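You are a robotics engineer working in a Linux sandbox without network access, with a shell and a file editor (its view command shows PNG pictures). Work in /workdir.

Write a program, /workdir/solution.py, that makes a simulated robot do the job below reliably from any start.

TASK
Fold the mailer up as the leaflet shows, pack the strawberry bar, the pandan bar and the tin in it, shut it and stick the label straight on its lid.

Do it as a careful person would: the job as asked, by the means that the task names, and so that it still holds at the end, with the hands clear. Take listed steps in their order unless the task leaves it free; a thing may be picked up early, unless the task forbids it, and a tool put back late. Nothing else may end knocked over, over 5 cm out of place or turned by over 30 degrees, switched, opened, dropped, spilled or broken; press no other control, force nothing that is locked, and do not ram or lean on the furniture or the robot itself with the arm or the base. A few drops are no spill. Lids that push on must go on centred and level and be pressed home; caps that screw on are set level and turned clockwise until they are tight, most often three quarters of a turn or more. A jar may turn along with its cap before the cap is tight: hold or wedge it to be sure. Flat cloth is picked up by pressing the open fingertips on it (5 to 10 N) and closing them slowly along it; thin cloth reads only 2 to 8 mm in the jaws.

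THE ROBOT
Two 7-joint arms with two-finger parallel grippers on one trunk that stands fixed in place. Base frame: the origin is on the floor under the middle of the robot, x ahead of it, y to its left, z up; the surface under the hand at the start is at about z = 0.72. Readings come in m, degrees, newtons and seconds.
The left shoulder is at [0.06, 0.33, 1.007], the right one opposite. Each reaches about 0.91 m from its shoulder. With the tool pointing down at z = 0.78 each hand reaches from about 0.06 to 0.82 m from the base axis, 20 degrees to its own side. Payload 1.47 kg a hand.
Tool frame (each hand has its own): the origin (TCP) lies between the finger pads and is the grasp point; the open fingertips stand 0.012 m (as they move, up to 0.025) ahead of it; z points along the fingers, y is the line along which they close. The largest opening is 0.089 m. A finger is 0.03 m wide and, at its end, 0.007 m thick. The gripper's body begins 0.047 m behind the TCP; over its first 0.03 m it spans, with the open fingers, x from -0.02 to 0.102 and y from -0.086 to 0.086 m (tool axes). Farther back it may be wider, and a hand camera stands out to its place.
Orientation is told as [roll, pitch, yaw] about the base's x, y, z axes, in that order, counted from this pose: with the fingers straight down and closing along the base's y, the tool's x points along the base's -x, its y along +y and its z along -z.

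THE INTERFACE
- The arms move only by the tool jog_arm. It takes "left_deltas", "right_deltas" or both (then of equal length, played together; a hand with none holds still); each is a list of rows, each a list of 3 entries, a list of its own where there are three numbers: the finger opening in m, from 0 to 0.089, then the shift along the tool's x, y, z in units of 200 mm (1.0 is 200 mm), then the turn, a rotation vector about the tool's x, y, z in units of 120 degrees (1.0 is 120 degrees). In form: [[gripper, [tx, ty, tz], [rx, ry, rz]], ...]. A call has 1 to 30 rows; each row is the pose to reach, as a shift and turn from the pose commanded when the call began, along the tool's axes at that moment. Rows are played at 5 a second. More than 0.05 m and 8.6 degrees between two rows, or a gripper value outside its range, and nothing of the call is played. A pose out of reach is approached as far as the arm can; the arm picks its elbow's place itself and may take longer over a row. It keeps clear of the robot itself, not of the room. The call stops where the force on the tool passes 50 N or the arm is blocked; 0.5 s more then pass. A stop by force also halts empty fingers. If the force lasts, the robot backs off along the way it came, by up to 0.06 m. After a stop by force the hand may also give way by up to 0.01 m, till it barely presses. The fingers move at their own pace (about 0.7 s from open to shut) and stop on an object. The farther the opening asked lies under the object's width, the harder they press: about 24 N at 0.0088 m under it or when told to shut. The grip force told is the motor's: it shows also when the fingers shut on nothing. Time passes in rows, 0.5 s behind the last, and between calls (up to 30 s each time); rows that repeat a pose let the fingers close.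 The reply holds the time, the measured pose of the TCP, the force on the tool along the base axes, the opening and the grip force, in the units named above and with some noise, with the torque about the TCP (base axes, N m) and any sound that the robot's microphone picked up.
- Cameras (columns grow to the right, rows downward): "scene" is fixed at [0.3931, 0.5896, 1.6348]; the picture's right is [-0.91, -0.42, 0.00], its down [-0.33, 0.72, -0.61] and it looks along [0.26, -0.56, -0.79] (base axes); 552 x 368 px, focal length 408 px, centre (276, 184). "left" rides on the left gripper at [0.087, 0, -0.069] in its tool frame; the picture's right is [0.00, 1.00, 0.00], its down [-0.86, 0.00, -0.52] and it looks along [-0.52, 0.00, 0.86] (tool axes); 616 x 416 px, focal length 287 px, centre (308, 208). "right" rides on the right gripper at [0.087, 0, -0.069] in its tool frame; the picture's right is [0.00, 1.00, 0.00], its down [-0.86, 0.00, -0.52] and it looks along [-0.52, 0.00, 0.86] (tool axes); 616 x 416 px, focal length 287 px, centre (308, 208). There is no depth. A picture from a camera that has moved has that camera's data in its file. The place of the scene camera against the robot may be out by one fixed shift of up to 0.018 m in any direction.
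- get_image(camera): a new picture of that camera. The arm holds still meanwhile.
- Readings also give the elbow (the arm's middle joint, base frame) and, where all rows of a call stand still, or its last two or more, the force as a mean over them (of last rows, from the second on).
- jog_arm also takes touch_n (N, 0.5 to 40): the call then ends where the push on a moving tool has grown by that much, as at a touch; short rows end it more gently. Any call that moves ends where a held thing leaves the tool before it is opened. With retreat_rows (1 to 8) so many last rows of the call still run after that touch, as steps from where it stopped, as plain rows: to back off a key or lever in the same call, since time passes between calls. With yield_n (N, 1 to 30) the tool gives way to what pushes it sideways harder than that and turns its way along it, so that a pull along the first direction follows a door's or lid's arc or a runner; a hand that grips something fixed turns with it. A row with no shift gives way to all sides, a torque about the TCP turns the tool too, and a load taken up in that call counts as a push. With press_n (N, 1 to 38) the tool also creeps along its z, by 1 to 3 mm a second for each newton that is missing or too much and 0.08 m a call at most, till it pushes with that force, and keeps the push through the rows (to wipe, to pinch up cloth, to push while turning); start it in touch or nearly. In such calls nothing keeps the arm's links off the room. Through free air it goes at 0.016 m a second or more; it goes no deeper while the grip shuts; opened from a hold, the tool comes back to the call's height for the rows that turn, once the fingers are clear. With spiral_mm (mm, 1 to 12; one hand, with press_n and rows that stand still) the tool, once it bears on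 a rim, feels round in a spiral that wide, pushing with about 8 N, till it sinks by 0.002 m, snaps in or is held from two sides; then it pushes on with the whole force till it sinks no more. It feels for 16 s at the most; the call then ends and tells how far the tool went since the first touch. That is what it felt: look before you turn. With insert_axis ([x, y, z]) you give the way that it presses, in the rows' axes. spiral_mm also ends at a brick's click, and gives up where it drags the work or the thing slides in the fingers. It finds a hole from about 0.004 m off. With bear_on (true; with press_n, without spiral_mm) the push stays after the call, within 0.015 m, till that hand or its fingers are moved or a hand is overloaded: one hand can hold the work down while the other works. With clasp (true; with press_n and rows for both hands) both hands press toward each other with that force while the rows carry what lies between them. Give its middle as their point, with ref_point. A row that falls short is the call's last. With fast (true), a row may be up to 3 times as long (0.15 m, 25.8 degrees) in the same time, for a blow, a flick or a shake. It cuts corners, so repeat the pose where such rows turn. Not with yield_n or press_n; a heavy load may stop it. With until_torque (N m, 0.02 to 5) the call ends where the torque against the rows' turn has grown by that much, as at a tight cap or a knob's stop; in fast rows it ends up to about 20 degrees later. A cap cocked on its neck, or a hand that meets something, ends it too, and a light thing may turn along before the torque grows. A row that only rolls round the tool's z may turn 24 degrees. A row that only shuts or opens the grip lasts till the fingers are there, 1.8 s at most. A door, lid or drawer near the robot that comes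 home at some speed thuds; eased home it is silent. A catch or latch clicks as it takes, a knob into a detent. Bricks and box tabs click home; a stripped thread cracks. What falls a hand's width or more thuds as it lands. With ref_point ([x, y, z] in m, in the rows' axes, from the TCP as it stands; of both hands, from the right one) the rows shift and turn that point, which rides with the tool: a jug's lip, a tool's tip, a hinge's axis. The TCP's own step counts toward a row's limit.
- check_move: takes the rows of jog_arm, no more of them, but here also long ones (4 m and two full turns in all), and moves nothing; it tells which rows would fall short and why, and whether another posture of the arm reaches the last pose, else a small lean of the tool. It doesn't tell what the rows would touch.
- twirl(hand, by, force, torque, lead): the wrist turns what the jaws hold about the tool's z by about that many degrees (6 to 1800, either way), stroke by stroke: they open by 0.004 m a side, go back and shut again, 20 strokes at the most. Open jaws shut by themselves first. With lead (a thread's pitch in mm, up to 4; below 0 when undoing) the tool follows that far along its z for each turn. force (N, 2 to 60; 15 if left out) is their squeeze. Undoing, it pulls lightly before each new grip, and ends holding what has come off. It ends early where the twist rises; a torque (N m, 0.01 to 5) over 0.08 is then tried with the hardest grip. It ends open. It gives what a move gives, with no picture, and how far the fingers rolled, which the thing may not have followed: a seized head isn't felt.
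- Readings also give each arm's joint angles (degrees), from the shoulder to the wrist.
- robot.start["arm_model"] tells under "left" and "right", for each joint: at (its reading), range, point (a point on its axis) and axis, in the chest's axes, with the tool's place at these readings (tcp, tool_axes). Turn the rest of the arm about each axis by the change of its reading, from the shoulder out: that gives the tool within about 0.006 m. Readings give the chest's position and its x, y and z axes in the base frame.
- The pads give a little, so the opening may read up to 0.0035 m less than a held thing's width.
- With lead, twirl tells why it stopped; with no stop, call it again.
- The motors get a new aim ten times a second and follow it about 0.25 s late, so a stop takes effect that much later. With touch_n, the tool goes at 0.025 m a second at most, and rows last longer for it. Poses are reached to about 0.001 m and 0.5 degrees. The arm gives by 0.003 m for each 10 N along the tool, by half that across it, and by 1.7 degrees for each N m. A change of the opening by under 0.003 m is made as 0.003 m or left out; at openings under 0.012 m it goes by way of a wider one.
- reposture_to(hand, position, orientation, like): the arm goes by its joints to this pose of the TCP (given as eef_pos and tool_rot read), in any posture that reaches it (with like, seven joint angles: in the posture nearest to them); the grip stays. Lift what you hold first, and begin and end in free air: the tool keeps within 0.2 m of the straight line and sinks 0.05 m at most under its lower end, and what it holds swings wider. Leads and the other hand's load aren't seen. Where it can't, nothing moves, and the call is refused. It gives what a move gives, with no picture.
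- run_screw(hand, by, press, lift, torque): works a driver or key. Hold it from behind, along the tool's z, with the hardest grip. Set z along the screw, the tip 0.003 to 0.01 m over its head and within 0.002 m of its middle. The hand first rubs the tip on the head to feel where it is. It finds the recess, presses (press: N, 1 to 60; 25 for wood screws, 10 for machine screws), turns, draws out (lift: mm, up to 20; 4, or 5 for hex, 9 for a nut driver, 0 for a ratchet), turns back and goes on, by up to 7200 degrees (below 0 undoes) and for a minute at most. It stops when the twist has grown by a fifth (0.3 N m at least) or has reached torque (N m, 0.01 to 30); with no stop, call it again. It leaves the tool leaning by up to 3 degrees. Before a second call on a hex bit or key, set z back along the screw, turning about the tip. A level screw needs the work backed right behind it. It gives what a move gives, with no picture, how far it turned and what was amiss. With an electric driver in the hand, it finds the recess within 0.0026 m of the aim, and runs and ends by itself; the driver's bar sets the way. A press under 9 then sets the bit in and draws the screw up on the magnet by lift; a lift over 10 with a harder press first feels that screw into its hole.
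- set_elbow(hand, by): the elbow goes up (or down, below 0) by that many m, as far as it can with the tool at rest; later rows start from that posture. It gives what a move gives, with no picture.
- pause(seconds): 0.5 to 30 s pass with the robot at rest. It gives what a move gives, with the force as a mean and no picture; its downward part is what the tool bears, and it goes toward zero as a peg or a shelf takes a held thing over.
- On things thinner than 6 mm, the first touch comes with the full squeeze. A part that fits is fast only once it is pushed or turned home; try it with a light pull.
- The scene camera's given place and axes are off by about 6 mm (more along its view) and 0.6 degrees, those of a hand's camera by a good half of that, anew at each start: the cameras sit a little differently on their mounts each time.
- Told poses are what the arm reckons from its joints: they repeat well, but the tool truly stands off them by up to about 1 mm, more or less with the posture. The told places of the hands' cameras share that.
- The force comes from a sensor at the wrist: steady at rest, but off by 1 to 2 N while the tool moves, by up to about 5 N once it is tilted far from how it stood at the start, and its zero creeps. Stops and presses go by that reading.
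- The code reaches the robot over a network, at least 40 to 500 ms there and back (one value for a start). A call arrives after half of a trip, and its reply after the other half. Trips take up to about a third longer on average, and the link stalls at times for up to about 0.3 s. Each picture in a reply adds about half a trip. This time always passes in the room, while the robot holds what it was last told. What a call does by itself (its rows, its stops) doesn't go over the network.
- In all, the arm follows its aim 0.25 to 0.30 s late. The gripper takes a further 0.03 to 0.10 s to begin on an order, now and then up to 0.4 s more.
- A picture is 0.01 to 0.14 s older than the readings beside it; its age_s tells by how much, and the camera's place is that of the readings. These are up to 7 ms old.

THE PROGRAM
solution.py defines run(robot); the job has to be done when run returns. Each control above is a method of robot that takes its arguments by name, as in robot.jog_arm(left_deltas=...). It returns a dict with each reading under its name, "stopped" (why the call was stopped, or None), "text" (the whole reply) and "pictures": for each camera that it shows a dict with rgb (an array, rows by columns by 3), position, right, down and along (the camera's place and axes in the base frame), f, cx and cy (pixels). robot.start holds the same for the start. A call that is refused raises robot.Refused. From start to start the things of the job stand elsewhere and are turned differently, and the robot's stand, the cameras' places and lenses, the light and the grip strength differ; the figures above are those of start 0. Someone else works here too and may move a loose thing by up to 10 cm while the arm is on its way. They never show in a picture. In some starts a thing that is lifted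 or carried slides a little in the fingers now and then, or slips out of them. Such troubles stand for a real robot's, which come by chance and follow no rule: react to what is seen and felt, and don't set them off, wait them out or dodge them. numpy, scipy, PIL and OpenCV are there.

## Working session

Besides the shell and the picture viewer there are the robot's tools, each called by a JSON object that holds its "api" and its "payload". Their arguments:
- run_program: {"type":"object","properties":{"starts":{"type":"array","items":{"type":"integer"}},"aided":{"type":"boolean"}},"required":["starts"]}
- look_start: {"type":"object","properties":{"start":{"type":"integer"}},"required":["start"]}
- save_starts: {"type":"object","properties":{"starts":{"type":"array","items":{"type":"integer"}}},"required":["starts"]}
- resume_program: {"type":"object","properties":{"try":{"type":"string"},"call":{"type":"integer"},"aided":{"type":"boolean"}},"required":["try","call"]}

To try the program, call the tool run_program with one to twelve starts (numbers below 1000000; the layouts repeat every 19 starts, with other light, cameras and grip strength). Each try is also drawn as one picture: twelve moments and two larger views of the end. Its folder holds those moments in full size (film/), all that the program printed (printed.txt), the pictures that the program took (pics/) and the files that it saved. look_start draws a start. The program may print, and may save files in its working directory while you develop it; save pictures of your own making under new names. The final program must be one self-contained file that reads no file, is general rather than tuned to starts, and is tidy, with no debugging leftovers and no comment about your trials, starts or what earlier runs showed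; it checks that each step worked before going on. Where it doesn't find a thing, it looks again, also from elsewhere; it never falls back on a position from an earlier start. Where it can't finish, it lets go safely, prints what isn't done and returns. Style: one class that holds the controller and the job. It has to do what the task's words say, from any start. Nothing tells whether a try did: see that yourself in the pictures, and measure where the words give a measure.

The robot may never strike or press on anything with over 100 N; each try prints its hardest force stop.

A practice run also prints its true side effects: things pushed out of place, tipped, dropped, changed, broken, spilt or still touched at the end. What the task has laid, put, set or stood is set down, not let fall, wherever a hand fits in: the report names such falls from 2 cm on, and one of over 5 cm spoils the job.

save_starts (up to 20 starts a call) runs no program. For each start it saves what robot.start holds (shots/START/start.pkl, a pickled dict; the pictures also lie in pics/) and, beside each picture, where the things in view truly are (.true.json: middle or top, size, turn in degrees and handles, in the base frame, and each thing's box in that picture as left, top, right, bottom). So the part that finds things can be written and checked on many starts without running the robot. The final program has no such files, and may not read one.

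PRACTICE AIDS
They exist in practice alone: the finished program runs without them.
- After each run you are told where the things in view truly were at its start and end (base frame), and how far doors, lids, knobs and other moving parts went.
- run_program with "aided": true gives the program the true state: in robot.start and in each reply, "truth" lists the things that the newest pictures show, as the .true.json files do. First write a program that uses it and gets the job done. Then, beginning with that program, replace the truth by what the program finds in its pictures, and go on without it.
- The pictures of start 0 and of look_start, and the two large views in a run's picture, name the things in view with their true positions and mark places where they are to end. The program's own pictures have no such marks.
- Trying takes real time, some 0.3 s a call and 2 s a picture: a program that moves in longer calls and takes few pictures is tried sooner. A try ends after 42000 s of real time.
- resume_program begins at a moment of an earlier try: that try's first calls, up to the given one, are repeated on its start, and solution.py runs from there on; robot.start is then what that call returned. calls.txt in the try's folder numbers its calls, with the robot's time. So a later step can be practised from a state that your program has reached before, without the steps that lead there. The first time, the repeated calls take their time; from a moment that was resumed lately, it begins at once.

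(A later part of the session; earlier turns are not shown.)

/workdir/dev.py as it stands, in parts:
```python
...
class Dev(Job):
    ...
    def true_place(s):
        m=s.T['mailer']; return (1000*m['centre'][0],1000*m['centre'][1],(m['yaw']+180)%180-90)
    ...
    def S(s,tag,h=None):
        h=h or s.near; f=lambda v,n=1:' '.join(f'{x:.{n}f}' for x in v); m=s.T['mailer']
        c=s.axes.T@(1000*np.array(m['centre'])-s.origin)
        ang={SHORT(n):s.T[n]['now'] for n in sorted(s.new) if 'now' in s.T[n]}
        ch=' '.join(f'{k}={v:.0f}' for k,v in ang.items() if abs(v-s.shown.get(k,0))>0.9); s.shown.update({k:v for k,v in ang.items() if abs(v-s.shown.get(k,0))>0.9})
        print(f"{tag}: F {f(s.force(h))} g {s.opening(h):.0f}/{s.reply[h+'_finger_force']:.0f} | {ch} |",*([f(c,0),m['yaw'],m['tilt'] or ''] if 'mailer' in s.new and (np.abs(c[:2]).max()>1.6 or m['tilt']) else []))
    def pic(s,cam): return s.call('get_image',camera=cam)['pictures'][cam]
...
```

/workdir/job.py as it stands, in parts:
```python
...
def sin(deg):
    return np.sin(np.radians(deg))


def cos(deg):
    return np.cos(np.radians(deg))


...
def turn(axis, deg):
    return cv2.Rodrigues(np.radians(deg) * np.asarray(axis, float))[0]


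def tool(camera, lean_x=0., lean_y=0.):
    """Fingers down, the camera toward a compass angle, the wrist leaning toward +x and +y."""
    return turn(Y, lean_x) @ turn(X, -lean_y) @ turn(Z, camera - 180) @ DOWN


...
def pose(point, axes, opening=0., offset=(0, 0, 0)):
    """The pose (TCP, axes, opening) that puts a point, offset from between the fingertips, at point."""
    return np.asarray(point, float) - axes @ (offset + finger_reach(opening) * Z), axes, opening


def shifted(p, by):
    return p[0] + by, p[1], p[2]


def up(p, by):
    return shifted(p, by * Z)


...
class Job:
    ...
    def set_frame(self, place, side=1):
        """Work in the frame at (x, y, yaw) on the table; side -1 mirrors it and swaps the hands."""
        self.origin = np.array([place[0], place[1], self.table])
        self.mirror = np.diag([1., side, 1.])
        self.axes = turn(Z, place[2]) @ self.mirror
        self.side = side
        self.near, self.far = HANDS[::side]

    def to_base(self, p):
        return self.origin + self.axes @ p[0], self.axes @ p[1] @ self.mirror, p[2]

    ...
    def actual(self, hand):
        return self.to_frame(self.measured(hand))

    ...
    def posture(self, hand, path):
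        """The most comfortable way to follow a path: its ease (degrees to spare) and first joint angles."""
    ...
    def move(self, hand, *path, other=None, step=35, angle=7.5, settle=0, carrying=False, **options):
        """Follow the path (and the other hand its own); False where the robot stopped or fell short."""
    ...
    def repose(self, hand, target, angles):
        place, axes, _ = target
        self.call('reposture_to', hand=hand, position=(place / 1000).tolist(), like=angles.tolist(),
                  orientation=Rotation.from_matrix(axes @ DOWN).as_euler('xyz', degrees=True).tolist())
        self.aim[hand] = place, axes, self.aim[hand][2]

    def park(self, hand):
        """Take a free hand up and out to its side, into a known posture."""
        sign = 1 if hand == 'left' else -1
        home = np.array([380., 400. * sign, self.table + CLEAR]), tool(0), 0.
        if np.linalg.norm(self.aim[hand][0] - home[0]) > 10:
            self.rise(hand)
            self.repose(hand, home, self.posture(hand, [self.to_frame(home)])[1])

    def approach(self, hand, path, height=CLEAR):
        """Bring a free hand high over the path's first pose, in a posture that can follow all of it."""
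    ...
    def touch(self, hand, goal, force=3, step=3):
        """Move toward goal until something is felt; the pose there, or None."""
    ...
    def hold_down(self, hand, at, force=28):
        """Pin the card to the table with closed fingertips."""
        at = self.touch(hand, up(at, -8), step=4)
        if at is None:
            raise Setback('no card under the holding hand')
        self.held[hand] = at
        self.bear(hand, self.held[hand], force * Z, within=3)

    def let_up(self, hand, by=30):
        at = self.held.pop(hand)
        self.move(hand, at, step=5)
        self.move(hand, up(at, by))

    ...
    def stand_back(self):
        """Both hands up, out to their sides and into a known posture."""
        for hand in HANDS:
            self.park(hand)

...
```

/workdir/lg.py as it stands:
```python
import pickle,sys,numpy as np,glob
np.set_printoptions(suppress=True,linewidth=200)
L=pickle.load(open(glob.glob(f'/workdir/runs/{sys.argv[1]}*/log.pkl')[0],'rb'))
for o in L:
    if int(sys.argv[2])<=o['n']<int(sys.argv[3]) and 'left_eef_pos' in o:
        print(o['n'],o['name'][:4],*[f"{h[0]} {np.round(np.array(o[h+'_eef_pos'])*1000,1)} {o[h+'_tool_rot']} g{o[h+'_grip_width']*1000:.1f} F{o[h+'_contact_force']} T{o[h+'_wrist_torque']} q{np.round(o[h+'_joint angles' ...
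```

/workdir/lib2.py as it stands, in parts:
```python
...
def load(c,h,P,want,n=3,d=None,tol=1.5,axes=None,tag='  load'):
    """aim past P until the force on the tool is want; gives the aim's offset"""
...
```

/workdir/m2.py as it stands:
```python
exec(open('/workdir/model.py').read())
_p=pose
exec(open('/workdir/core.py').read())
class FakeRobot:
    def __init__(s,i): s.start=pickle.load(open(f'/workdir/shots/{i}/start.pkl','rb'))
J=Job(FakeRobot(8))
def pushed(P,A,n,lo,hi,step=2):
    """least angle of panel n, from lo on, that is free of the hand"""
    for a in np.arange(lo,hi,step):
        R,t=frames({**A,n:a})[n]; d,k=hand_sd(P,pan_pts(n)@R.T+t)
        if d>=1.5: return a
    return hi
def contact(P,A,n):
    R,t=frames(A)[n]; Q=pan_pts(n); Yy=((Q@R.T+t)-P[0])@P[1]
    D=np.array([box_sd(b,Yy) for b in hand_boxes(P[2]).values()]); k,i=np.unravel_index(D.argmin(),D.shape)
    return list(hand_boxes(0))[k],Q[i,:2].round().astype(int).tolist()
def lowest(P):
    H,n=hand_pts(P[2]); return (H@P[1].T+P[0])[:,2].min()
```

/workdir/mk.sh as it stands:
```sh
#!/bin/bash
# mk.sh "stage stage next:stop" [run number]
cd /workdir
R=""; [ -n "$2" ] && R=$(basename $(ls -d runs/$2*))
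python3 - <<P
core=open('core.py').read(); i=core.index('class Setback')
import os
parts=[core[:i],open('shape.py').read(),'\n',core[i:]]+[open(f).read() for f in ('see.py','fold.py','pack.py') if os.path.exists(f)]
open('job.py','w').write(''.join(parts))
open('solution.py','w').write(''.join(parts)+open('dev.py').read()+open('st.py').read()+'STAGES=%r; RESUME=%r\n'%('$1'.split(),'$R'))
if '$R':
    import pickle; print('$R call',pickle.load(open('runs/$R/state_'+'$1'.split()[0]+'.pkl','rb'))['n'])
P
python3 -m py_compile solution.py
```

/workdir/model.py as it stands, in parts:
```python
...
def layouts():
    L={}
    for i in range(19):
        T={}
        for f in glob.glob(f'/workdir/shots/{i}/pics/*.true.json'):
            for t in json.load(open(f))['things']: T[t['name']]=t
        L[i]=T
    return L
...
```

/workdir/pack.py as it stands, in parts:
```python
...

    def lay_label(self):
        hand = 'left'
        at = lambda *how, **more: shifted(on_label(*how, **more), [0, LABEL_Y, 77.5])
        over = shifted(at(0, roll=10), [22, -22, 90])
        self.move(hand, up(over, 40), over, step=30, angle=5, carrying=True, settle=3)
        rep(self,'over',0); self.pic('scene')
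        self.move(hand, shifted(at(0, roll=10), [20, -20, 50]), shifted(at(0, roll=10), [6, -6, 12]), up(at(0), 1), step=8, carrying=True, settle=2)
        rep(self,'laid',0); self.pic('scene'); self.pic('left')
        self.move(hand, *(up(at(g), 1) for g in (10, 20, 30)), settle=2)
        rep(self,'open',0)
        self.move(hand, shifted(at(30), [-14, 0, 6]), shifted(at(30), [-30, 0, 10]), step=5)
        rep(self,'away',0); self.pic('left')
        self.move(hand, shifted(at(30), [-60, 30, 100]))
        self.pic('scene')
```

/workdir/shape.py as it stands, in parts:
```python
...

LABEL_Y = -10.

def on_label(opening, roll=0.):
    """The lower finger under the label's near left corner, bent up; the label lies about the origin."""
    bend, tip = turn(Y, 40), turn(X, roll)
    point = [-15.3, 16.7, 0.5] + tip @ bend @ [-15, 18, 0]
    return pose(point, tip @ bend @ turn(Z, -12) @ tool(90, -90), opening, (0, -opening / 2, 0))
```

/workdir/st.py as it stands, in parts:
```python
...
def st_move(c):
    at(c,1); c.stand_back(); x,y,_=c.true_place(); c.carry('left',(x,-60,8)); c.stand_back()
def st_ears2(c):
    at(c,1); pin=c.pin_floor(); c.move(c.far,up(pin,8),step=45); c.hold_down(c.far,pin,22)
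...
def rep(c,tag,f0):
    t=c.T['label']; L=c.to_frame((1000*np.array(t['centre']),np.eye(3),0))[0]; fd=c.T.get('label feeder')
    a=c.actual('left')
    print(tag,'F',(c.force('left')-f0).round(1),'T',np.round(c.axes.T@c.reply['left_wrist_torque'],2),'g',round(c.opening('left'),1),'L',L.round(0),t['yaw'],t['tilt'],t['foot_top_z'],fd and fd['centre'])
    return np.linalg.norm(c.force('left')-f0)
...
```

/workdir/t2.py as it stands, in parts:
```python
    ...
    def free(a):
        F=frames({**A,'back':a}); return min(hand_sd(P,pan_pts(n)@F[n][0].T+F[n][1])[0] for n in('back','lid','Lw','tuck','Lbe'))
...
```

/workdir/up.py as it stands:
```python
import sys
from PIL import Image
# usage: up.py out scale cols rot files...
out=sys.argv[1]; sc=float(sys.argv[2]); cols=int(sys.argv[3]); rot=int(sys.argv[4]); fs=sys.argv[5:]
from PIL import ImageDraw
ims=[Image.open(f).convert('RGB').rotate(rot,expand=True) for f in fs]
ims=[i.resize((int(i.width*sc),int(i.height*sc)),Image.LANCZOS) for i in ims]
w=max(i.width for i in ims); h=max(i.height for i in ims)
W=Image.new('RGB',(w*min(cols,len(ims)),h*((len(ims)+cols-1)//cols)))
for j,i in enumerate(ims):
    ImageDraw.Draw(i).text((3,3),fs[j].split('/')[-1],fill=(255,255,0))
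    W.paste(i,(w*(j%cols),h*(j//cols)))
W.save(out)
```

View /workdir/v/a.png

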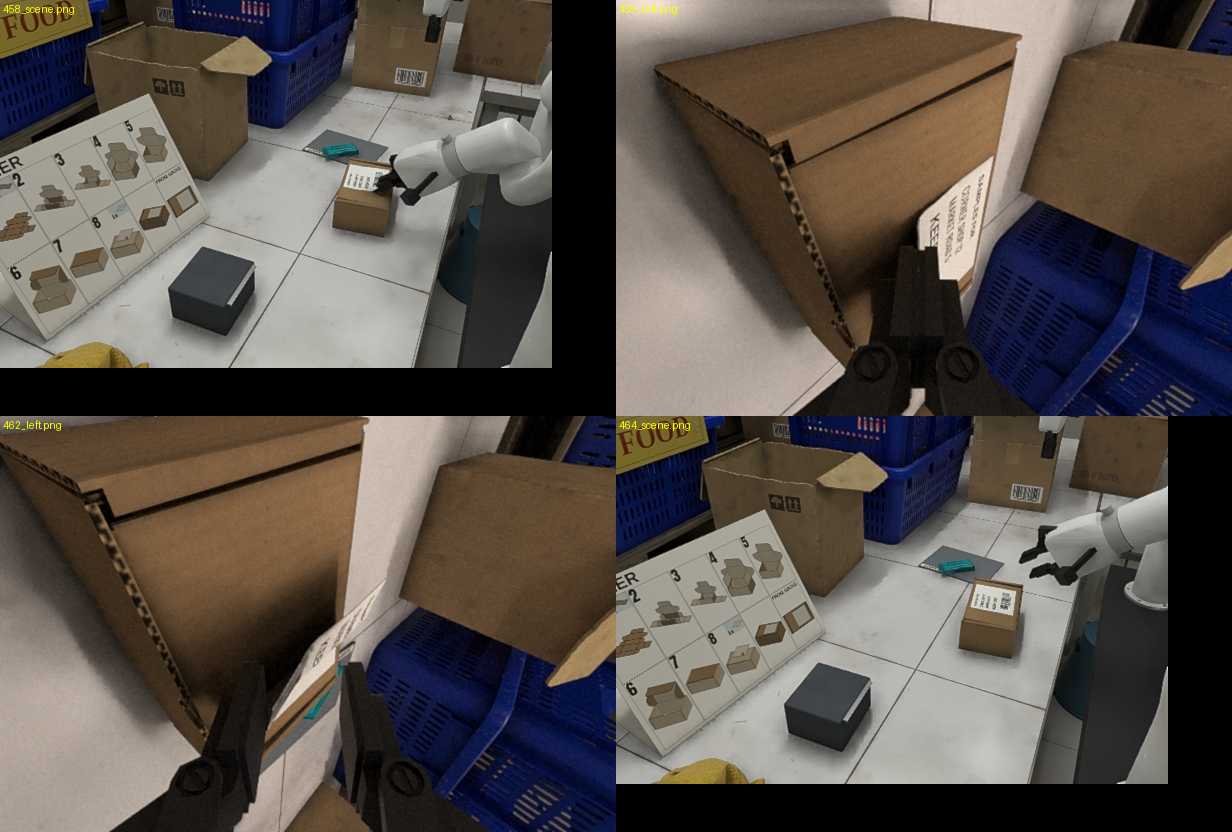

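```bash
cd /workdir; python3 - <<'P'
s=open('pack.py').read()
i=s.index("    def lay_label(self):")
s=s[:i]+'''    def lay_label(self):
        """Drape the label on the lid; the right hand pins it while the left one draws its finger out."""
        hand = 'left'
        at = lambda *how, **more: shifted(on_label(*how, **more), [0, LABEL_Y, 77.5])
        over = shifted(at(0, roll=10), [22, -22, 90])
        pin = pose([30, LABEL_Y - 33, 78], tool(-90, 8, -20))
        self.move(hand, up(over, 40), over, step=30, angle=5, carrying=True, settle=3)
        rep(self,'over',0)
        self.move(hand, shifted(at(0, roll=10), [20, -20, 50]), shifted(at(0, roll=10), [6, -6, 12]), up(at(0), 1), step=8, carrying=True, settle=2)
        rep(self,'laid',0)
        self.approach('right', [pin])
        self.move('right', up(pin, 12), step=45)
        self.hold_down('right', pin, 10)
        rep(self,'pinned',0); self.pic('scene'); self.S('pin','right')
        self.move(hand, *(up(at(g), 1) for g in (10, 20, 30)), settle=2)
        rep(self,'open',0)
        self.move(hand, shifted(at(30), [-14, 0, 6]), shifted(at(30), [-30, 0, 10]), step=5)
        rep(self,'away',0); self.pic('left')
        self.move(hand, shifted(at(30), [-60, 30, 100]))
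        self.let_up('right')
        self.park(hand)
        self.pic('scene'); rep(self,'free',0)

    def press_label(self):
        hand = 'right'
        for x, y in ((0, 0), (0, -1), (1, -1), (1, 0), (1, 1), (0, 1), (-1, -1), (-1, 0), (-1, 1)):
            spot = pose([30.7 * x, LABEL_Y + 33.3 * y, 77], tool(-90))
            self.move(hand, up(spot, 14), up(spot, 3), step=15)
            at = self.touch(hand, up(spot, -10), force=6, step=2)
            self.S(f'dab {x} {y} z {self.actual(hand)[0][2] - 24.4:.1f}', hand)
            self.move(hand, up(spot, 14), step=15)
        self.pic('right'); rep(self,'dabbed',0)
        self.stand_back()
'''
open('pack.py','w').write(s)
s=open('shape.py').read().replace("LABEL_Y = -10.","LABEL_Y = -18.");open('shape.py','w').write(s)
open('st.py','a').write("def st_dab(c): at(c,1); c.press_label(); c.pic('scene')\n")
P
./mk.sh "peel lay dab next:stop" 050
```

```text
050_start8 call 379
```

{"api": "resume_program", "payload": {"try": "050_start8", "call": 379, "aided": true}}

```text
start 8: the program ran to its end; ended at 817 s after 56 calls; force stops 0; side effects: none; picture: runs/063_start8/film.png
truly, at the start (base frame, m): mailer middle [0.415, 0.062, 0.721], turned -90.0 degrees; strawberry bar middle [0.591, -0.286, 0.735], turned 170.0 degrees; mailer inside top [0.419, 0.062, 0.723], turned -90.0 degrees; pandan bar middle [0.58, -0.359, 0.735], turned 173.0 degrees; tin middle [0.479, -0.305, 0.738], turned 172.0 degrees; label middle [0.549, 0.342, 0.795], turned -88.0 degrees; mailer left back ear middle [0.508, 0.177, 0.721], turned to 0.0 degrees (shut 90.0, open 0.0); mailer left lid wing middle [0.601, 0.171, 0.721], turned to 0.0 degrees (shut 90.0, open 0.0); mailer back wall middle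 [0.509, 0.061, 0.721], turned to -0.0 degrees (shut 90.0, open 0.0); mailer left outer wall middle [0.415, 0.193, 0.721], turned to -0.0 degrees (shut 90.0, open 0.0); mailer left wall top middle [0.416, 0.234, 0.721], turned to 0.0 degrees (shut 90.0, open 0.0); mailer lid middle [0.601, 0.061, 0.721], turned to -0.0 degrees (shut 90.0, open 0.0); label feeder middle [0.586, 0.343, 0.757], turned -88.0 degrees; mailer left inner wall middle [0.416, 0.274, 0.721], turned to 0.0 degrees (shut 90.0, open 0.0); mailer left front ear middle [0.323, 0.178, 0.721], turned to -0.0 degrees (shut 90.0, open 0.0); mailer tuck flap middle [0.69, 0.06, 0.721], turned to -0.0 degrees (shut 90.0, open 0.0)
truly, at the end (base frame, m): mailer middle [0.422, -0.059, 0.721], turned -82.0 degrees; pandan bar middle [0.551, -0.271, 0.735], turned -138.0 degrees; label middle [0.427, -0.078, 0.796], turned -82.0 degrees; mailer right wall top middle [0.434, -0.149, 0.797], turned to 88.8 degrees (shut 90.0, open 0.0); label feeder middle [0.586, 0.343, 0.757], turned -88.0 degrees; sample board middle [0.547, -0.31, 0.723], turned 172.0 degrees; mailer right outer wall middle [0.435, -0.152, 0.759], turned to 89.6 degrees (shut 90.0, open 0.0); mailer right lid wing middle [0.435, -0.14, 0.766], turned to 89.2 degrees (shut 90.0, open 0.0); mailer right inner wall middle [0.434, -0.145, 0.76], turned to 90.6 degrees (shut 90.0, open 0.0); mailer lid middle [0.422, -0.059, 0.794], turned to 91.5 degrees (shut 90.0, open 0.0); mailer front wall middle [0.365, -0.067, 0.759], turned to 89.4 degrees (shut 90.0, open 0.0); mailer tuck flap middle [0.368, -0.067, 0.758], turned to 88.2 degrees (shut 90.0, open 0.0); mailer left wall top middle [0.409, 0.03, 0.796], turned to 93.7 degrees (shut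 90.0, open 0.0)
truly, parts that move: mailer left back ear turns from 90 (shut) to 0 (open) degrees: 0 at the start, 0 to 0 on the way, 0 at the end; mailer left lid wing turns from 90 (shut) to 0 (open) degrees: 0 at the start, 0 to 90.4 on the way, 90.4 at the end; mailer back wall turns from 90 (shut) to 0 (open) degrees: -0 at the start, -0 to 91 on the way, 90.9 at the end; mailer left outer wall turns from 90 (shut) to 0 (open) degrees: -0 at the start, -0 to 89.7 on the way, 89.7 at the end; mailer left wall top turns from 90 (shut) to 0 (open) degrees: 0 at the start, 0 to 93.7 on the way, 93.7 at the end; mailer lid turns from 90 (shut) to 0 (open) degrees: -0 at the start, -0 to 91.5 on the way, 91.5 at the end; mailer left inner wall turns from 90 (shut) to 0 (open) degrees: 0 at the start, 0 to 85.7 on the way, 85.7 at the end; mailer left front ear turns from 90 (shut) to 0 (open) degrees: -0 at the start, -0 to 89.5 on the way, 89.5 at the end
== peel @379 t=733
  ease left 11 [  8 -36 -15 155  36  14  46]
pinched: F 1.1 2.0 0.3 g 0/23 |  |
pinch F [1.1 2.  0.3] T [-0.19  0.12 -0.21] g 0.4 L [ 3. -0. 85.] -87.0 0 [0.795, 0.816] [0.586, 0.343, 0.757]
rolled F [-1.4 -0.2 -0.1] T [-0.2   0.14 -0.09] g 0.4 L [ 3. -2. 94.] -88.0 10 [0.795, 0.833] [0.586, 0.343, 0.757]
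up F [0.8 2.  0.1] T [-0.2   0.09 -0.2 ] g 0.4 L [-37.   3. 185.] -93.0 54 [0.859, 0.951] [0.586, 0.343, 0.757]
== lay @388 t=747
over F [1.2 1.4 0.4] T [-0.16  0.15 -0.15] g 0.4 L [ 13. -37. 147.] -87.0 53 [0.822, 0.912] [0.586, 0.343, 0.757]
laid F [1.2 2.  0.1] T [-0.2   0.12 -0.23] g 0.4 L [  5. -19.  87.] -82.0 2 [0.796, 0.818] [0.586, 0.343, 0.757]
pinned F [ 1.6  1.1 -2.5] T [-0.2   0.19 -0.22] g 0.4 L [  5. -19.  86.] -82.0 1 [0.796, 0.817] [0.586, 0.343, 0.757]
pin: F 0.0 0.9 10.9 g 0/22 | ptycarton=212 |
open F [1.3 1.7 0.3] T [-0.17  0.16 -0.2 ] g 29.9 L [  4. -20.  86.] -82.0 2 [0.794, 0.818] [0.586, 0.343, 0.757]
away F [1.3 2.  0.2] T [-0.19  0.14 -0.24] g 29.9 L [  2. -20.  76.] -82.0 2 [0.794, 0.799] [0.586, 0.343, 0.757]
free F [0.6 0.6 0.2] T [-0.08  0.09  0.01] g 29.9 L [  2. -20.  76.] -82.0 2 [0.794, 0.799] [0.586, 0.343, 0.757]
== dab @404 t=776
dab 0 0 z 76.2: F -0.2 -0.3 1.2 g 0/22 |  |
dab 0 -1 z 76.3: F -0.3 0.0 1.0 g 0/21 |  |
dab 1 -1 z 77.6: F -0.5 -0.0 1.1 g 0/22 |  |
dab 1 0 z 77.6: F -0.6 -0.1 1.1 g 0/22 |  |
dab 1 1 z 77.5: F -0.6 -0.1 1.2 g 0/22 |  |
dab 0 1 z 76.3: F -0.0 -0.1 1.1 g 0/21 |  |
dab -1 -1 z 74.9: F -0.5 -0.2 1.2 g 0/22 |  |
dab -1 0 z 75.0: F -0.4 -0.4 1.0 g 0/22 |  |
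dab -1 1 z 75.1: F -0.1 -0.1 1.2 g 0/22 |  |
dabbed F [0.4 0.4 0.5] T [-0.06  0.06  0.02] g 29.9 L [  2. -20.  76.] -82.0 2 [0.794, 0.798] [0.586, 0.343, 0.757]
== next @435 t=817
```

```bash
cd /workdir; ls runs/063*/pics; python3 up.py v/a.png 1.0 2 0 $(ls runs/063_start8/pics/*.png | tail -5 | head -1) $(ls runs/063_start8/pics/*.png | tail -3)
```

```text
445_scene.json
445_scene.png
450_left.json
450_left.png
453_left.json
453_left.png
454_scene.json
454_scene.png
461_scene.json
461_scene.png
464_left.json
464_left.png
470_scene.json
470_scene.png
498_right.json
498_right.png
501_scene.json
501_scene.png
```

View /workdir/v/a.png

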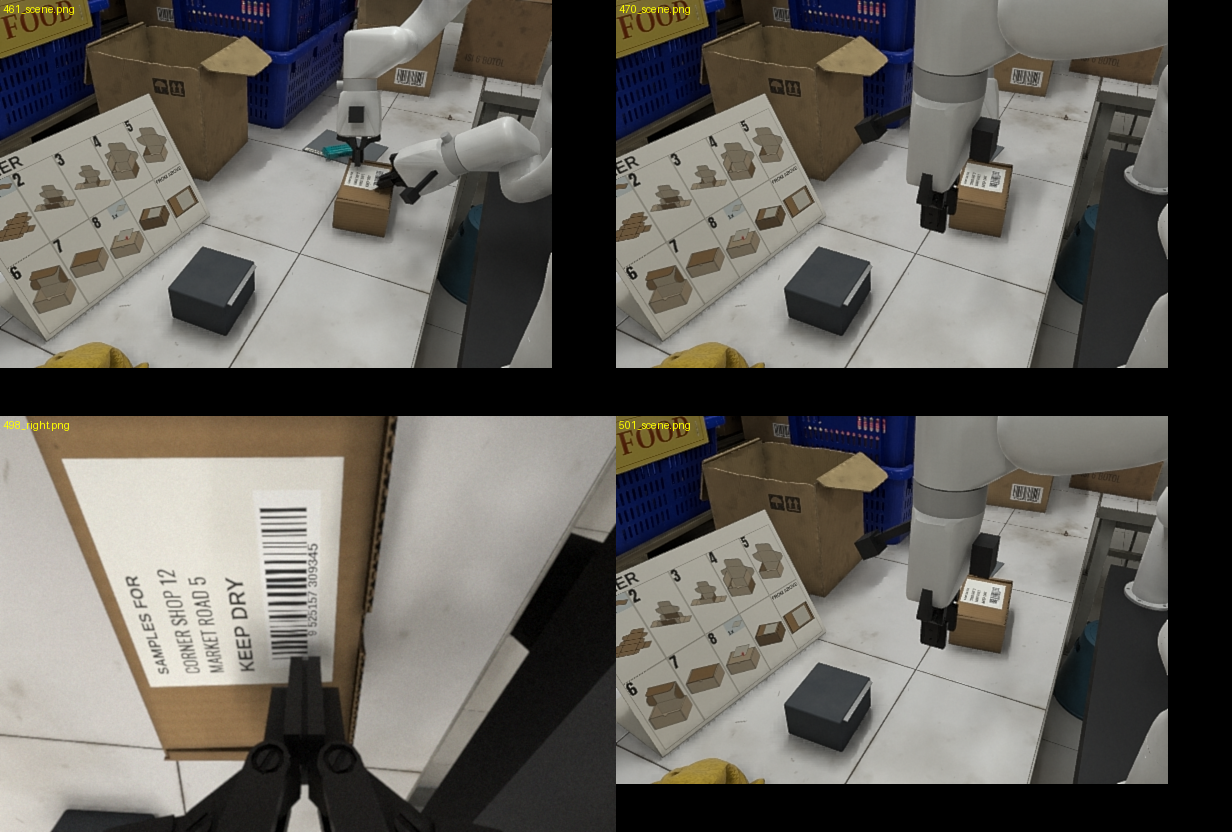

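```bash
cd /workdir; cat > t8.py <<'P'
exec(open('/workdir/m2.py').read())
L=layouts()
for i,T in L.items():
    m=T['mailer']; yaw=(m['yaw']+180)%180-90; c=1000*np.array(m['centre'])
    def rel(n):
        if n not in T: return None
        t=T[n]; p=turn(Z,-yaw)@(1000*np.array(t['centre'])-c); return f"({p[0]:.0f},{p[1]:.0f},{(t['yaw']-yaw+90)%180-90:.0f})"
    print(i,f"({c[0]:.0f},{c[1]:.0f},{yaw:.0f})",'feeder',rel('label feeder'),'board',rel('sample board'),'|',*[f'{n}{rel(n)}' for n in T if not n.startswith('mailer') and n not in('label feeder','sample board','label','tin','strawberry bar','pandan bar')])
P
python3 t8.py
```

```text
0 (498,5,18) feeder None board (86,-318,43) |
1 (372,-25,-7) feeder None board (232,-284,87) |
2 (453,88,-4) feeder (211,318,71) board None |
3 (424,41,-4) feeder (125,271,83) board None |
4 (377,-13,14) feeder (283,208,60) board (104,-329,68) |
5 (388,100,2) feeder (217,233,71) board None |Traceback (most recent call last):
  File "/workdir/t8.py", line 8, in <module>
    print(i,f"({c[0]:.0f},{c[1]:.0f},{yaw:.0f})",'feeder',rel('label feeder'),'board',rel('sample board'),'|',*[f'{n}{rel(n)}' for n in T if not n.startswith('mailer') and n not in('label feeder','sample board','label','tin','strawberry bar','pandan bar')])
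                                                                                                                      ~~~^^^
  File "/workdir/t8.py", line 7, in rel
    t=T[n]; p=turn(Z,-yaw)@(1000*np.array(t['centre'])-c); return f"({p[0]:.0f},{p[1]:.0f},{(t['yaw']-yaw+90)%180-90:.0f})"
                                                                                             ~^^^^^^^
KeyError: 'yaw'
```

```bash
cd /workdir; python3 up.py v/a.png 0.62 5 0 $(for i in $(seq 0 18); do ls shots/$i/pics/*scene.png; done); python3 -c "
import json
for i in range(19):
    import glob
    d=json.load(open(glob.glob(f'/workdir/shots/{i}/pics/*scene.json')[0])); print(i,d['position'],d['along'],d['f'])
"
```

```text
0 [0.3931, 0.5896, 1.6348] [0.2576, -0.5575, -0.7892] 408.0
1 [-0.0058, -1.0819, 1.5038] [0.3833, 0.7656, -0.5166] 505.5
2 [0.4182, 0.9467, 1.3582] [0.2038, -0.8291, -0.5207] 475.1
3 [0.1709, 0.6279, 1.4905] [0.4204, -0.5066, -0.7527] 505.5
4 [0.2542, 0.7929, 1.3487] [0.2872, -0.7978, -0.5302] 461.9
5 [0.05, -0.3311, 1.58] [0.4766, 0.5005, -0.7227] 505.5
6 [0.1872, 1.0732, 1.6576] [0.2439, -0.7253, -0.6438] 505.5
7 [0.2773, 0.8377, 1.3612] [0.2668, -0.7768, -0.5704] 505.5
8 [0.2354, 0.8487, 1.3936] [0.3456, -0.7553, -0.5569] 475.2
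9 [0.2765, 0.9896, 1.804] [0.2931, -0.6563, -0.6953] 505.5
10 [0.3518, 0.8228, 1.4193] [0.2993, -0.7309, -0.6133] 427.8
11 [0.4507, 0.8479, 1.5197] [0.1137, -0.7127, -0.6922] 435.2
12 [-0.1877, -0.6884, 2.2557] [0.4329, 0.4601, -0.7752] 505.5
13 [0.0554, 0.7981, 1.529] [0.4957, -0.4898, -0.7172] 505.5
14 [0.0212, -0.5997, 1.693] [0.5357, 0.4404, -0.7204] 436.4
15 [0.1361, 1.046, 1.6564] [0.288, -0.7189, -0.6326] 505.5
16 [0.2871, -0.7532, 1.632] [0.2922, 0.678, -0.6745] 505.5
17 [0.0498, -0.4626, 1.6135] [0.4828, 0.5018, -0.7177] 502.7
18 [0.1793, 0.8, 2.004] [0.3192, -0.5015, -0.8041] 505.5
```

View /workdir/v/a.png

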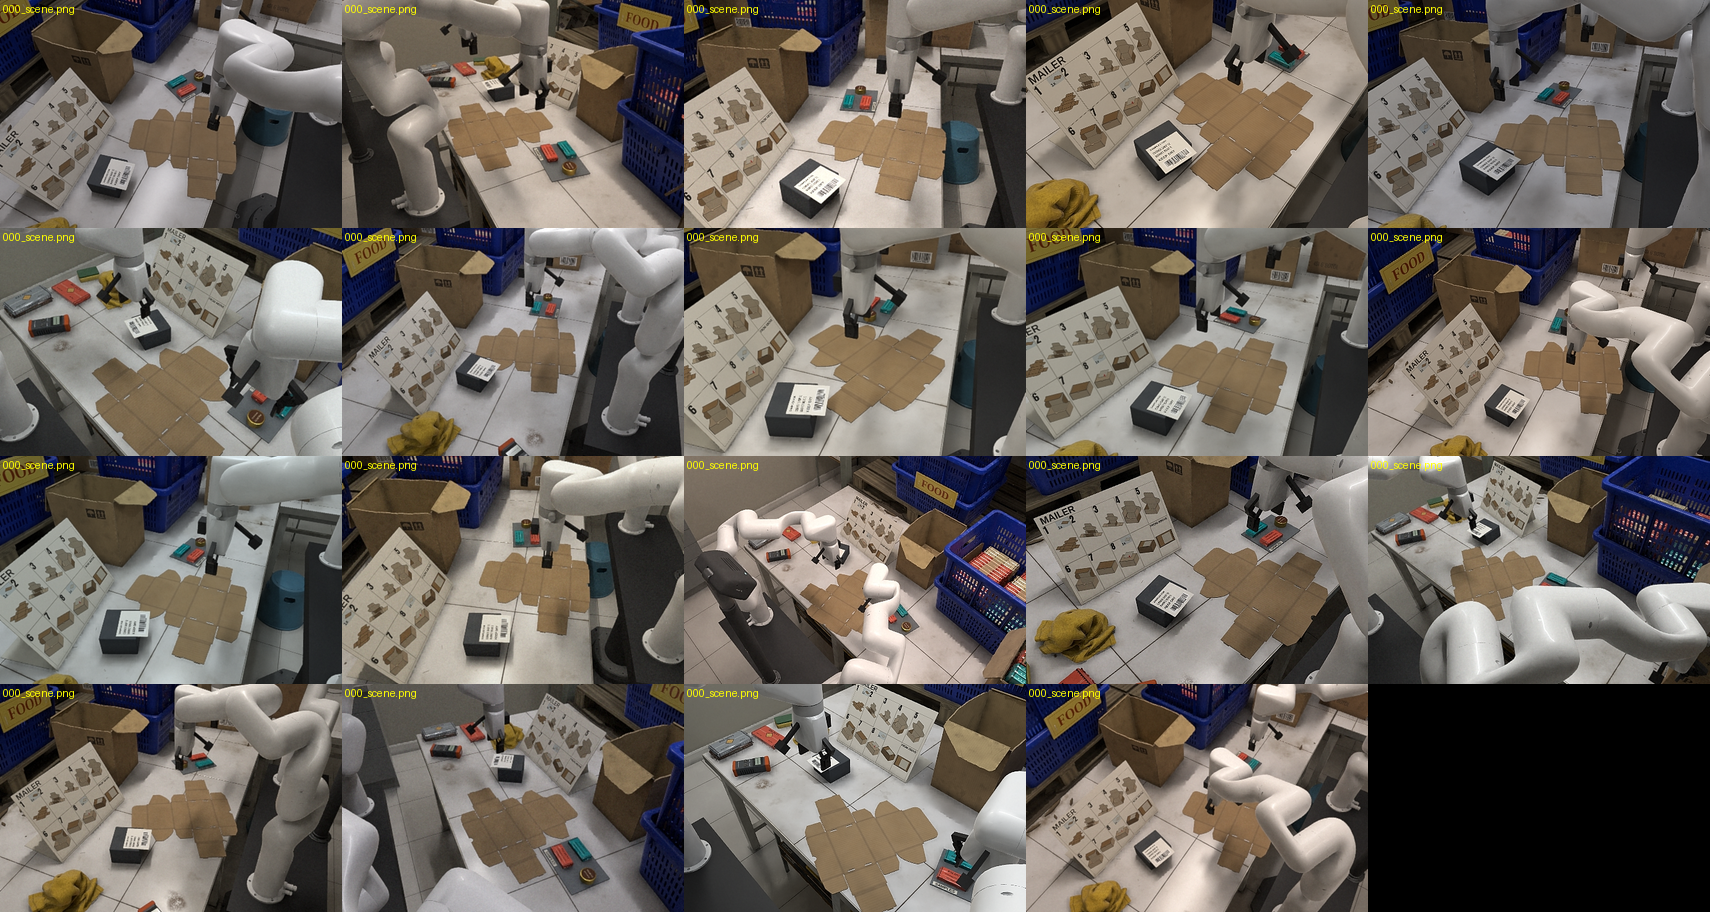

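```bash
cd /workdir; cat >> shape.py <<'P'


def viewpoint(target, distance, *how):
    """The pose at which the hand camera has the target in the middle of what the fingers leave free."""
    axes = tool(*how)
    return np.asarray(target, float) - axes @ [87 - distance * sin(19), 0, distance * cos(19) - 69], axes, 0.
P
cat >> st.py <<'P'
CAL=[(480,205,0,0),(400,-80,0,25),(400,0,-25,0),(380,90,0,10)]
def st_survey(c):
    D=[]
    def shot(h,p,tag):
        e,q=c.posture(h,[p])
        if q is None: print(tag,'unreachable'); return
        try: c.repose(h,c.to_base(p),q)
        except c.robot.Refused as x: print(tag,'refused',str(x)[:80]); return
        c.move(h,p,settle=1); D.append((tag,h,c.pic(h)))
    c.stand_back(); D.append(('scene','scene',c.pic('scene')))
    for side in (1,-1):
        c.set_frame((0,0,0),side); h=c.near
        shot(h,viewpoint((470,180,0),560,200,0,0),'over')
        at(c,side)
        for i,v in enumerate(CAL): shot(h,viewpoint((70,0,0),*v),f'cal{i}')
        t=c.T.get('label' if side>0 else 'sample board')
        if t:
            c.set_frame((1000*t['centre'][0],1000*t['centre'][1],0),side); shot(h,viewpoint((0,0,75*(side>0)),300,190,0,0),'thing')
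        c.park(h)
    pickle.dump((D,c.T),open('survey.pkl','wb'))
P
./mk.sh "survey"; cat > t9.py <<'P'
exec(open('/workdir/m2.py').read().replace("exec(open('/workdir/core.py').read())","exec(open('/workdir/job.py').read())"))
CAL=[(480,205,0,0),(400,-80,0,25),(400,0,-25,0),(380,90,0,10)]
for i,T in layouts().items():
    m=T['mailer']; pl=(1000*m['centre'][0],1000*m['centre'][1],(m['yaw']+180)%180-90); o=[]
    for side in (1,-1):
        J.set_frame((0,0,0),side); o.append(round(J.posture(J.near,[viewpoint((470,180,0),560,200,0,0)])[0]))
        J.set_frame(pl,side)
        o+=[round(J.posture(J.near,[viewpoint((70,0,0),*v)])[0]) for v in CAL]
    print(i,np.round(pl),o)
print([viewpoint((70,0,0),*v)[0].round() for v in CAL],viewpoint((470,180,0),560,200,0,0)[0])
P
python3 t9.py
```

```text
0 [498.   5.  18.] [40, 40, 39, 39, 40, 40, 40, 39, 39, 39]
1 [372. -25.  -7.] [40, 40, 39, 39, 39, 40, 40, 39, 39, 39]
2 [453.  88.  -4.] [40, 40, 39, 39, 39, 40, 27, 39, 39, 40]
3 [424.  41.  -4.] [40, 40, 39, 39, 39, 40, 40, 39, 39, 40]
4 [377. -13.  14.] [40, 40, 39, 39, 40, 40, 40, 39, 39, 39]
5 [388. 100.   2.] [40, 40, 39, 36, 39, 40, 40, 39, 39, 40]
6 [401.  29.  13.] [40, 40, 39, 39, 40, 40, 40, 39, 39, 39]
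7 [419.  91. -21.] [40, 36, 39, 35, 39, 40, 36, 39, 39, 30]
8 [415.  62.   0.] [40, 40, 39, 39, 39, 40, 40, 39, 39, 39]
9 [451.  27.  18.] [40, 40, 39, 39, 40, 40, 40, 39, 39, 39]
10 [504. 124.   2.] [40, 40, 39, 39, 39, 40, -99, 39, 39, 40]
11 [407.  73.  -1.] [40, 40, 39, 39, 39, 40, 40, 39, 39, 40]
12 [405.  82.  11.] [40, 40, 39, 39, 39, 40, 40, 39, 39, 39]
13 [346. 150.   7.] [40, 40, 39, 29, 39, 40, 35, 39, 39, 40]
14 [524. 162. -30.] [40, 15, 37, 40, 40, 40, -99, 39, 26, 29]
15 [376.  30.  27.] [40, 40, 35, 39, 35, 40, 40, 39, 39, 39]
16 [560.  16.   3.] [40, 18, 39, 39, 39, 40, -1, 39, 39, 39]
17 [467.   7. -22.] [40, 39, 39, 39, 39, 40, 40, 39, 39, 40]
18 [390.   7.   8.] [40, 40, 39, 39, 39, 40, 40, 39, 39, 39]
[array([  7., -29., 385.]), array([ 78.,  92., 298.]), array([-21.,   0., 299.]), array([ 70.,  87., 280.])] [380.43022232 147.39926703 460.49040234]
```

```bash
cd /workdir; python3 - <<'P'
s=open('st.py').read()
s=s.replace("""        at(c,side)
        for i,v in enumerate(CAL): shot(h,viewpoint((70,0,0),*v),f'cal{i}')""","""        x,y,_=c.true_place()
        for i,v in enumerate(CAL): shot(h,viewpoint((min(x+70,520),max(y*side,-40),0),*v),f'cal{i}')""")
open('st.py','w').write(s)
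P
./mk.sh survey
```

```text
(no output)
```

{"api": "run_program", "payload": {"starts": [19,33], "aided": true}}

```text
start 19: the program ran to its end; ended at 87 s after 45 calls; force stops 0; side effects: none; picture: runs/064_start19/film.png
truly, at the start (base frame, m): mailer middle [0.498, 0.005, 0.721], turned -72.0 degrees; strawberry bar middle [0.67, -0.221, 0.735], turned -121.0 degrees; mailer inside top [0.501, 0.006, 0.723], turned -72.0 degrees; pandan bar middle [0.735, -0.257, 0.735], turned -118.0 degrees; tin middle [0.65, -0.333, 0.738], turned -119.0 degrees; label middle [0.713, 0.31, 0.795], turned -79.0 degrees; mailer left lid wing middle [0.641, 0.167, 0.721], turned to 0.0 degrees (shut 90.0, open 0.0); mailer left back ear middle [0.55, 0.143, 0.721], turned to 0.0 degrees (shut 90.0, open 0.0); mailer lid middle [0.675, 0.062, 0.721], turned to 0.0 degrees (shut 90.0, open 0.0); mailer back wall middle [0.587, 0.034, 0.721], turned to -0.0 degrees (shut 90.0, open 0.0); mailer tuck flap middle [0.76, 0.09, 0.721], turned to -0.0 degrees (shut 90.0, open 0.0); mailer left outer wall middle [0.457, 0.13, 0.721], turned to -0.0 degrees (shut 90.0, open 0.0); mailer left wall top middle [0.445, 0.169, 0.721], turned to 0.0 degrees (shut 90.0, open 0.0); mailer right lid wing middle [0.708, -0.042, 0.721], turned to 0.0 degrees (shut 90.0, open 0.0); mailer right back ear middle [0.621, -0.076, 0.721], turned to 0.0 degrees (shut 90.0, open 0.0); mailer left inner wall middle [0.433, 0.207, 0.721], turned to 0.0 degrees (shut 90.0, open 0.0)
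truly, at the end (base frame, m): mailer middle [0.498, 0.005, 0.721], turned -72.0 degrees; strawberry bar middle [0.67, -0.221, 0.735], turned -121.0 degrees; mailer inside top [0.501, 0.006, 0.723], turned -72.0 degrees; pandan bar middle [0.735, -0.257, 0.735], turned -118.0 degrees; tin middle [0.65, -0.333, 0.738], turned -119.0 degrees; label middle [0.713, 0.31, 0.795], turned -79.0 degrees; barcode reader middle [0.49, 0.59, 0.742], turned -30.0 degrees; mailer left inner wall middle [0.433, 0.207, 0.721], turned to 0.0 degrees (shut 90.0, open 0.0); mailer left wall top middle [0.445, 0.169, 0.721], turned to 0.0 degrees (shut 90.0, open 0.0); mailer right inner wall middle [0.563, -0.197, 0.721], turned to 0.0 degrees (shut 90.0, open 0.0); mailer right front ear middle [0.445, -0.133, 0.721], turned to -0.0 degrees (shut 90.0, open 0.0); mailer left outer wall middle [0.457, 0.13, 0.721], turned to -0.0 degrees (shut 90.0, open 0.0)
truly, parts that move: mailer left lid wing turns from 90 (shut) to 0 (open) degrees: 0 at the start, 0 to 0 on the way, 0 at the end; mailer left back ear turns from 90 (shut) to 0 (open) degrees: 0 at the start, 0 to 0 on the way, 0 at the end; mailer lid turns from 90 (shut) to 0 (open) degrees: 0 at the start, 0 to 0 on the way, 0 at the end; mailer back wall turns from 90 (shut) to 0 (open) degrees: -0 at the start, -0 to -0 on the way, -0 at the end; mailer tuck flap turns from 90 (shut) to 0 (open) degrees: -0 at the start, -0 to -0 on the way, -0 at the end; mailer left outer wall turns from 90 (shut) to 0 (open) degrees: -0 at the start, -0 to -0 on the way, -0 at the end; mailer left wall top turns from 90 (shut) to 0 (open) degrees: 0 at the start, 0 to 0 on the way, 0 at the end; mailer right lid wing turns from 90 (shut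) to 0 (open) degrees: 0 at the start, 0 to 0 on the way, 0 at the end
== survey @0 t=0

start 33: the program ran to its end; ended at 38 s after 25 calls; force stops 0; side effects: none; picture: runs/064_start33/film.png
truly, at the start (base frame, m): mailer middle [0.524, 0.162, 0.721], turned -120.0 degrees; strawberry bar middle [0.676, -0.134, 0.735], turned -85.0 degrees; mailer inside top [0.527, 0.16, 0.723], turned -120.0 degrees; pandan bar middle [0.749, -0.125, 0.735], turned -82.0 degrees; tin middle [0.724, -0.237, 0.738], turned -83.0 degrees; label middle [0.733, 0.386, 0.795], turned -89.0 degrees; mailer front wall middle [0.443, 0.209, 0.721], turned to 0.0 degrees (shut 90.0, open 0.0); mailer left front ear middle [0.501, 0.308, 0.721], turned to -0.0 degrees (shut 90.0, open 0.0); mailer left outer wall middle [0.589, 0.275, 0.721], turned to -0.0 degrees (shut 90.0, open 0.0); mailer left wall top middle [0.61, 0.311, 0.721], turned to 0.0 degrees (shut 90.0, open 0.0); mailer right front ear middle [0.386, 0.109, 0.721], turned to -0.0 degrees (shut 90.0, open 0.0); mailer right inner wall middle [0.418, -0.022, 0.721], turned to 0.0 degrees (shut 90.0, open 0.0); mailer left inner wall middle [0.63, 0.345, 0.721], turned to 0.0 degrees (shut 90.0, open 0.0); mailer back wall middle [0.605, 0.115, 0.721], turned to -0.0 degrees (shut 90.0, open 0.0); mailer left back ear middle [0.662, 0.215, 0.721], turned to 0.0 degrees (shut 90.0, open 0.0); mailer right outer wall middle [0.458, 0.048, 0.721], turned to -0.0 degrees (shut 90.0, open 0.0)
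truly, at the end (base frame, m): mailer middle [0.524, 0.162, 0.721], turned -120.0 degrees; strawberry bar middle [0.676, -0.134, 0.735], turned -85.0 degrees; mailer inside top [0.527, 0.16, 0.723], turned -120.0 degrees; pandan bar middle [0.749, -0.125, 0.735], turned -82.0 degrees; label middle [0.733, 0.386, 0.795], turned -89.0 degrees; label feeder middle [0.77, 0.387, 0.757], turned -89.0 degrees; mailer left inner wall middle [0.63, 0.345, 0.721], turned to 0.0 degrees (shut 90.0, open 0.0); mailer left wall top middle [0.61, 0.311, 0.721], turned to 0.0 degrees (shut 90.0, open 0.0); mailer left outer wall middle [0.589, 0.275, 0.721], turned to -0.0 degrees (shut 90.0, open 0.0); mailer left back ear middle [0.662, 0.215, 0.721], turned to 0.0 degrees (shut 90.0, open 0.0); mailer leaflet middle [1.013, 0.416, 0.853], turned -99.0 degrees; mailer left lid wing middle [0.74, 0.164, 0.721], turned to 0.0 degrees (shut 90.0, open 0.0); mailer left front ear middle [0.501, 0.308, 0.721], turned to -0.0 degrees (shut 90.0, open 0.0); mailer back wall middle [0.605, 0.115, 0.721], turned to -0.0 degrees (shut 90.0, open 0.0); yellow t-shirt middle [0.821, 0.703, 0.752], its own corners (two of the hem, then the upper outer ends) [[0.825, 0.624, 0.721], [0.818, 0.696, 0.721], [0.919, 0.752, 0.721], [0.744, 0.648, 0.721]], the middle of its top edge [0.844, 0.787, 0.725], 21% lying open; mailer lid middle [0.685, 0.069, 0.721], turned to -0.0 degrees (shut 90.0, open 0.0)
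truly, parts that move: mailer front wall turns from 90 (shut) to 0 (open) degrees: 0 at the start, 0 to 0 on the way, 0 at the end; mailer left front ear turns from 90 (shut) to 0 (open) degrees: -0 at the start, -0 to -0 on the way, -0 at the end; mailer left outer wall turns from 90 (shut) to 0 (open) degrees: -0 at the start, -0 to -0 on the way, -0 at the end; mailer left wall top turns from 90 (shut) to 0 (open) degrees: 0 at the start, 0 to 0 on the way, 0 at the end; mailer right front ear turns from 90 (shut) to 0 (open) degrees: -0 at the start, -0 to -0 on the way, -0 at the end; mailer right inner wall turns from 90 (shut) to 0 (open) degrees: 0 at the start, 0 to 0 on the way, 0 at the end; mailer left inner wall turns from 90 (shut) to 0 (open) degrees: 0 at the start, 0 to 0 on the way, 0 at the end; mailer back wall turns from 90 (shut) to 0 (open) degrees: -0 at the start, -0 to -0 on the way, -0 at the end
== survey @0 t=0
  !24 left hand out of reach, approached as far as the arm can: row 1 (row 1: the arm is stretched; short by 0.016 m and 0.0 degrees)
STOP: F 0.0 -0.1 -0.2 g 0/19 |  | -209 -224 1 -120.0 
SETBACK move stopped
```

```bash
cd /workdir; python3 lg.py 064_start33 17 26 left; tail -8 runs/064_start33/calls.txt | cut -c1-300; ls runs/064_start19/pics/*.png | tr '\n' ' '; python3 up.py v/a.png 0.66 4 0 $(ls runs/064_start19/pics/*.png | tail -12)
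```

```text
18 repo l [520.2 248.7 999. ] [-0.3, -9.9, -89.8] g0.0 F[0.0, -0.2, 0.0] T[0.02, 0.0, 0.0] q[ 10  -2  -5 115  10  67  92]
19 jog_ l [519.8 248.7 999.7] [-0.2, -9.8, -90.0] g0.0 F[-0.1, -0.2, -0.1] T[0.03, -0.01, 0.01] q[ 10  -2  -5 115  10  67  92]
21 repo l [ 722.6  384.  1009.4] [0.0, -0.1, 9.8] g0.0 F[0.0, -0.2, 0.0] T[0.02, 0.01, -0.01] q[ -22   52   47   41  -36   96 -163]
22 jog_ l [ 722.5  384.4 1009.7] [0.0, -0.1, 9.8] g0.0 F[0.1, -0.2, 0.0] T[0.02, 0.01, 0.0] q[ -22   52   47   41  -36   96 -163]
24 jog_ l [ 722.2  383.4 1033.2] [0.0, -0.1, 9.9] g0.0 F[0.0, -0.1, -0.2] T[0.01, 0.0, 0.01] q[ -12   58   41   21  -36  105 -168]
18 27.1 s reposture_to
19 28.2 s jog_arm
20 28.4 s get_image
21 34.6 s reposture_to
22 35.7 s jog_arm
23 35.9 s get_image
24 37.3 s jog_arm
25 37.6 s get_image
runs/064_start19/pics/000_left.png runs/064_start19/pics/000_right.png runs/064_start19/pics/000_scene.png runs/064_start19/pics/006_scene.png runs/064_start19/pics/010_left.png runs/064_start19/pics/014_left.png runs/064_start19/pics/017_left.png runs/064_start19/pics/021_left.png runs/064_start19/pics/025_left.png runs/064_start19/pics/029_left.png runs/064_start19/pics/036_right.png runs/064_start19/pics/039_right.png runs/064_start19/pics/043_right.png runs/064_start19/pics/047_right.png runs/064_start19/pics/051_right.png runs/064_start19/pics/055_right.png 
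```

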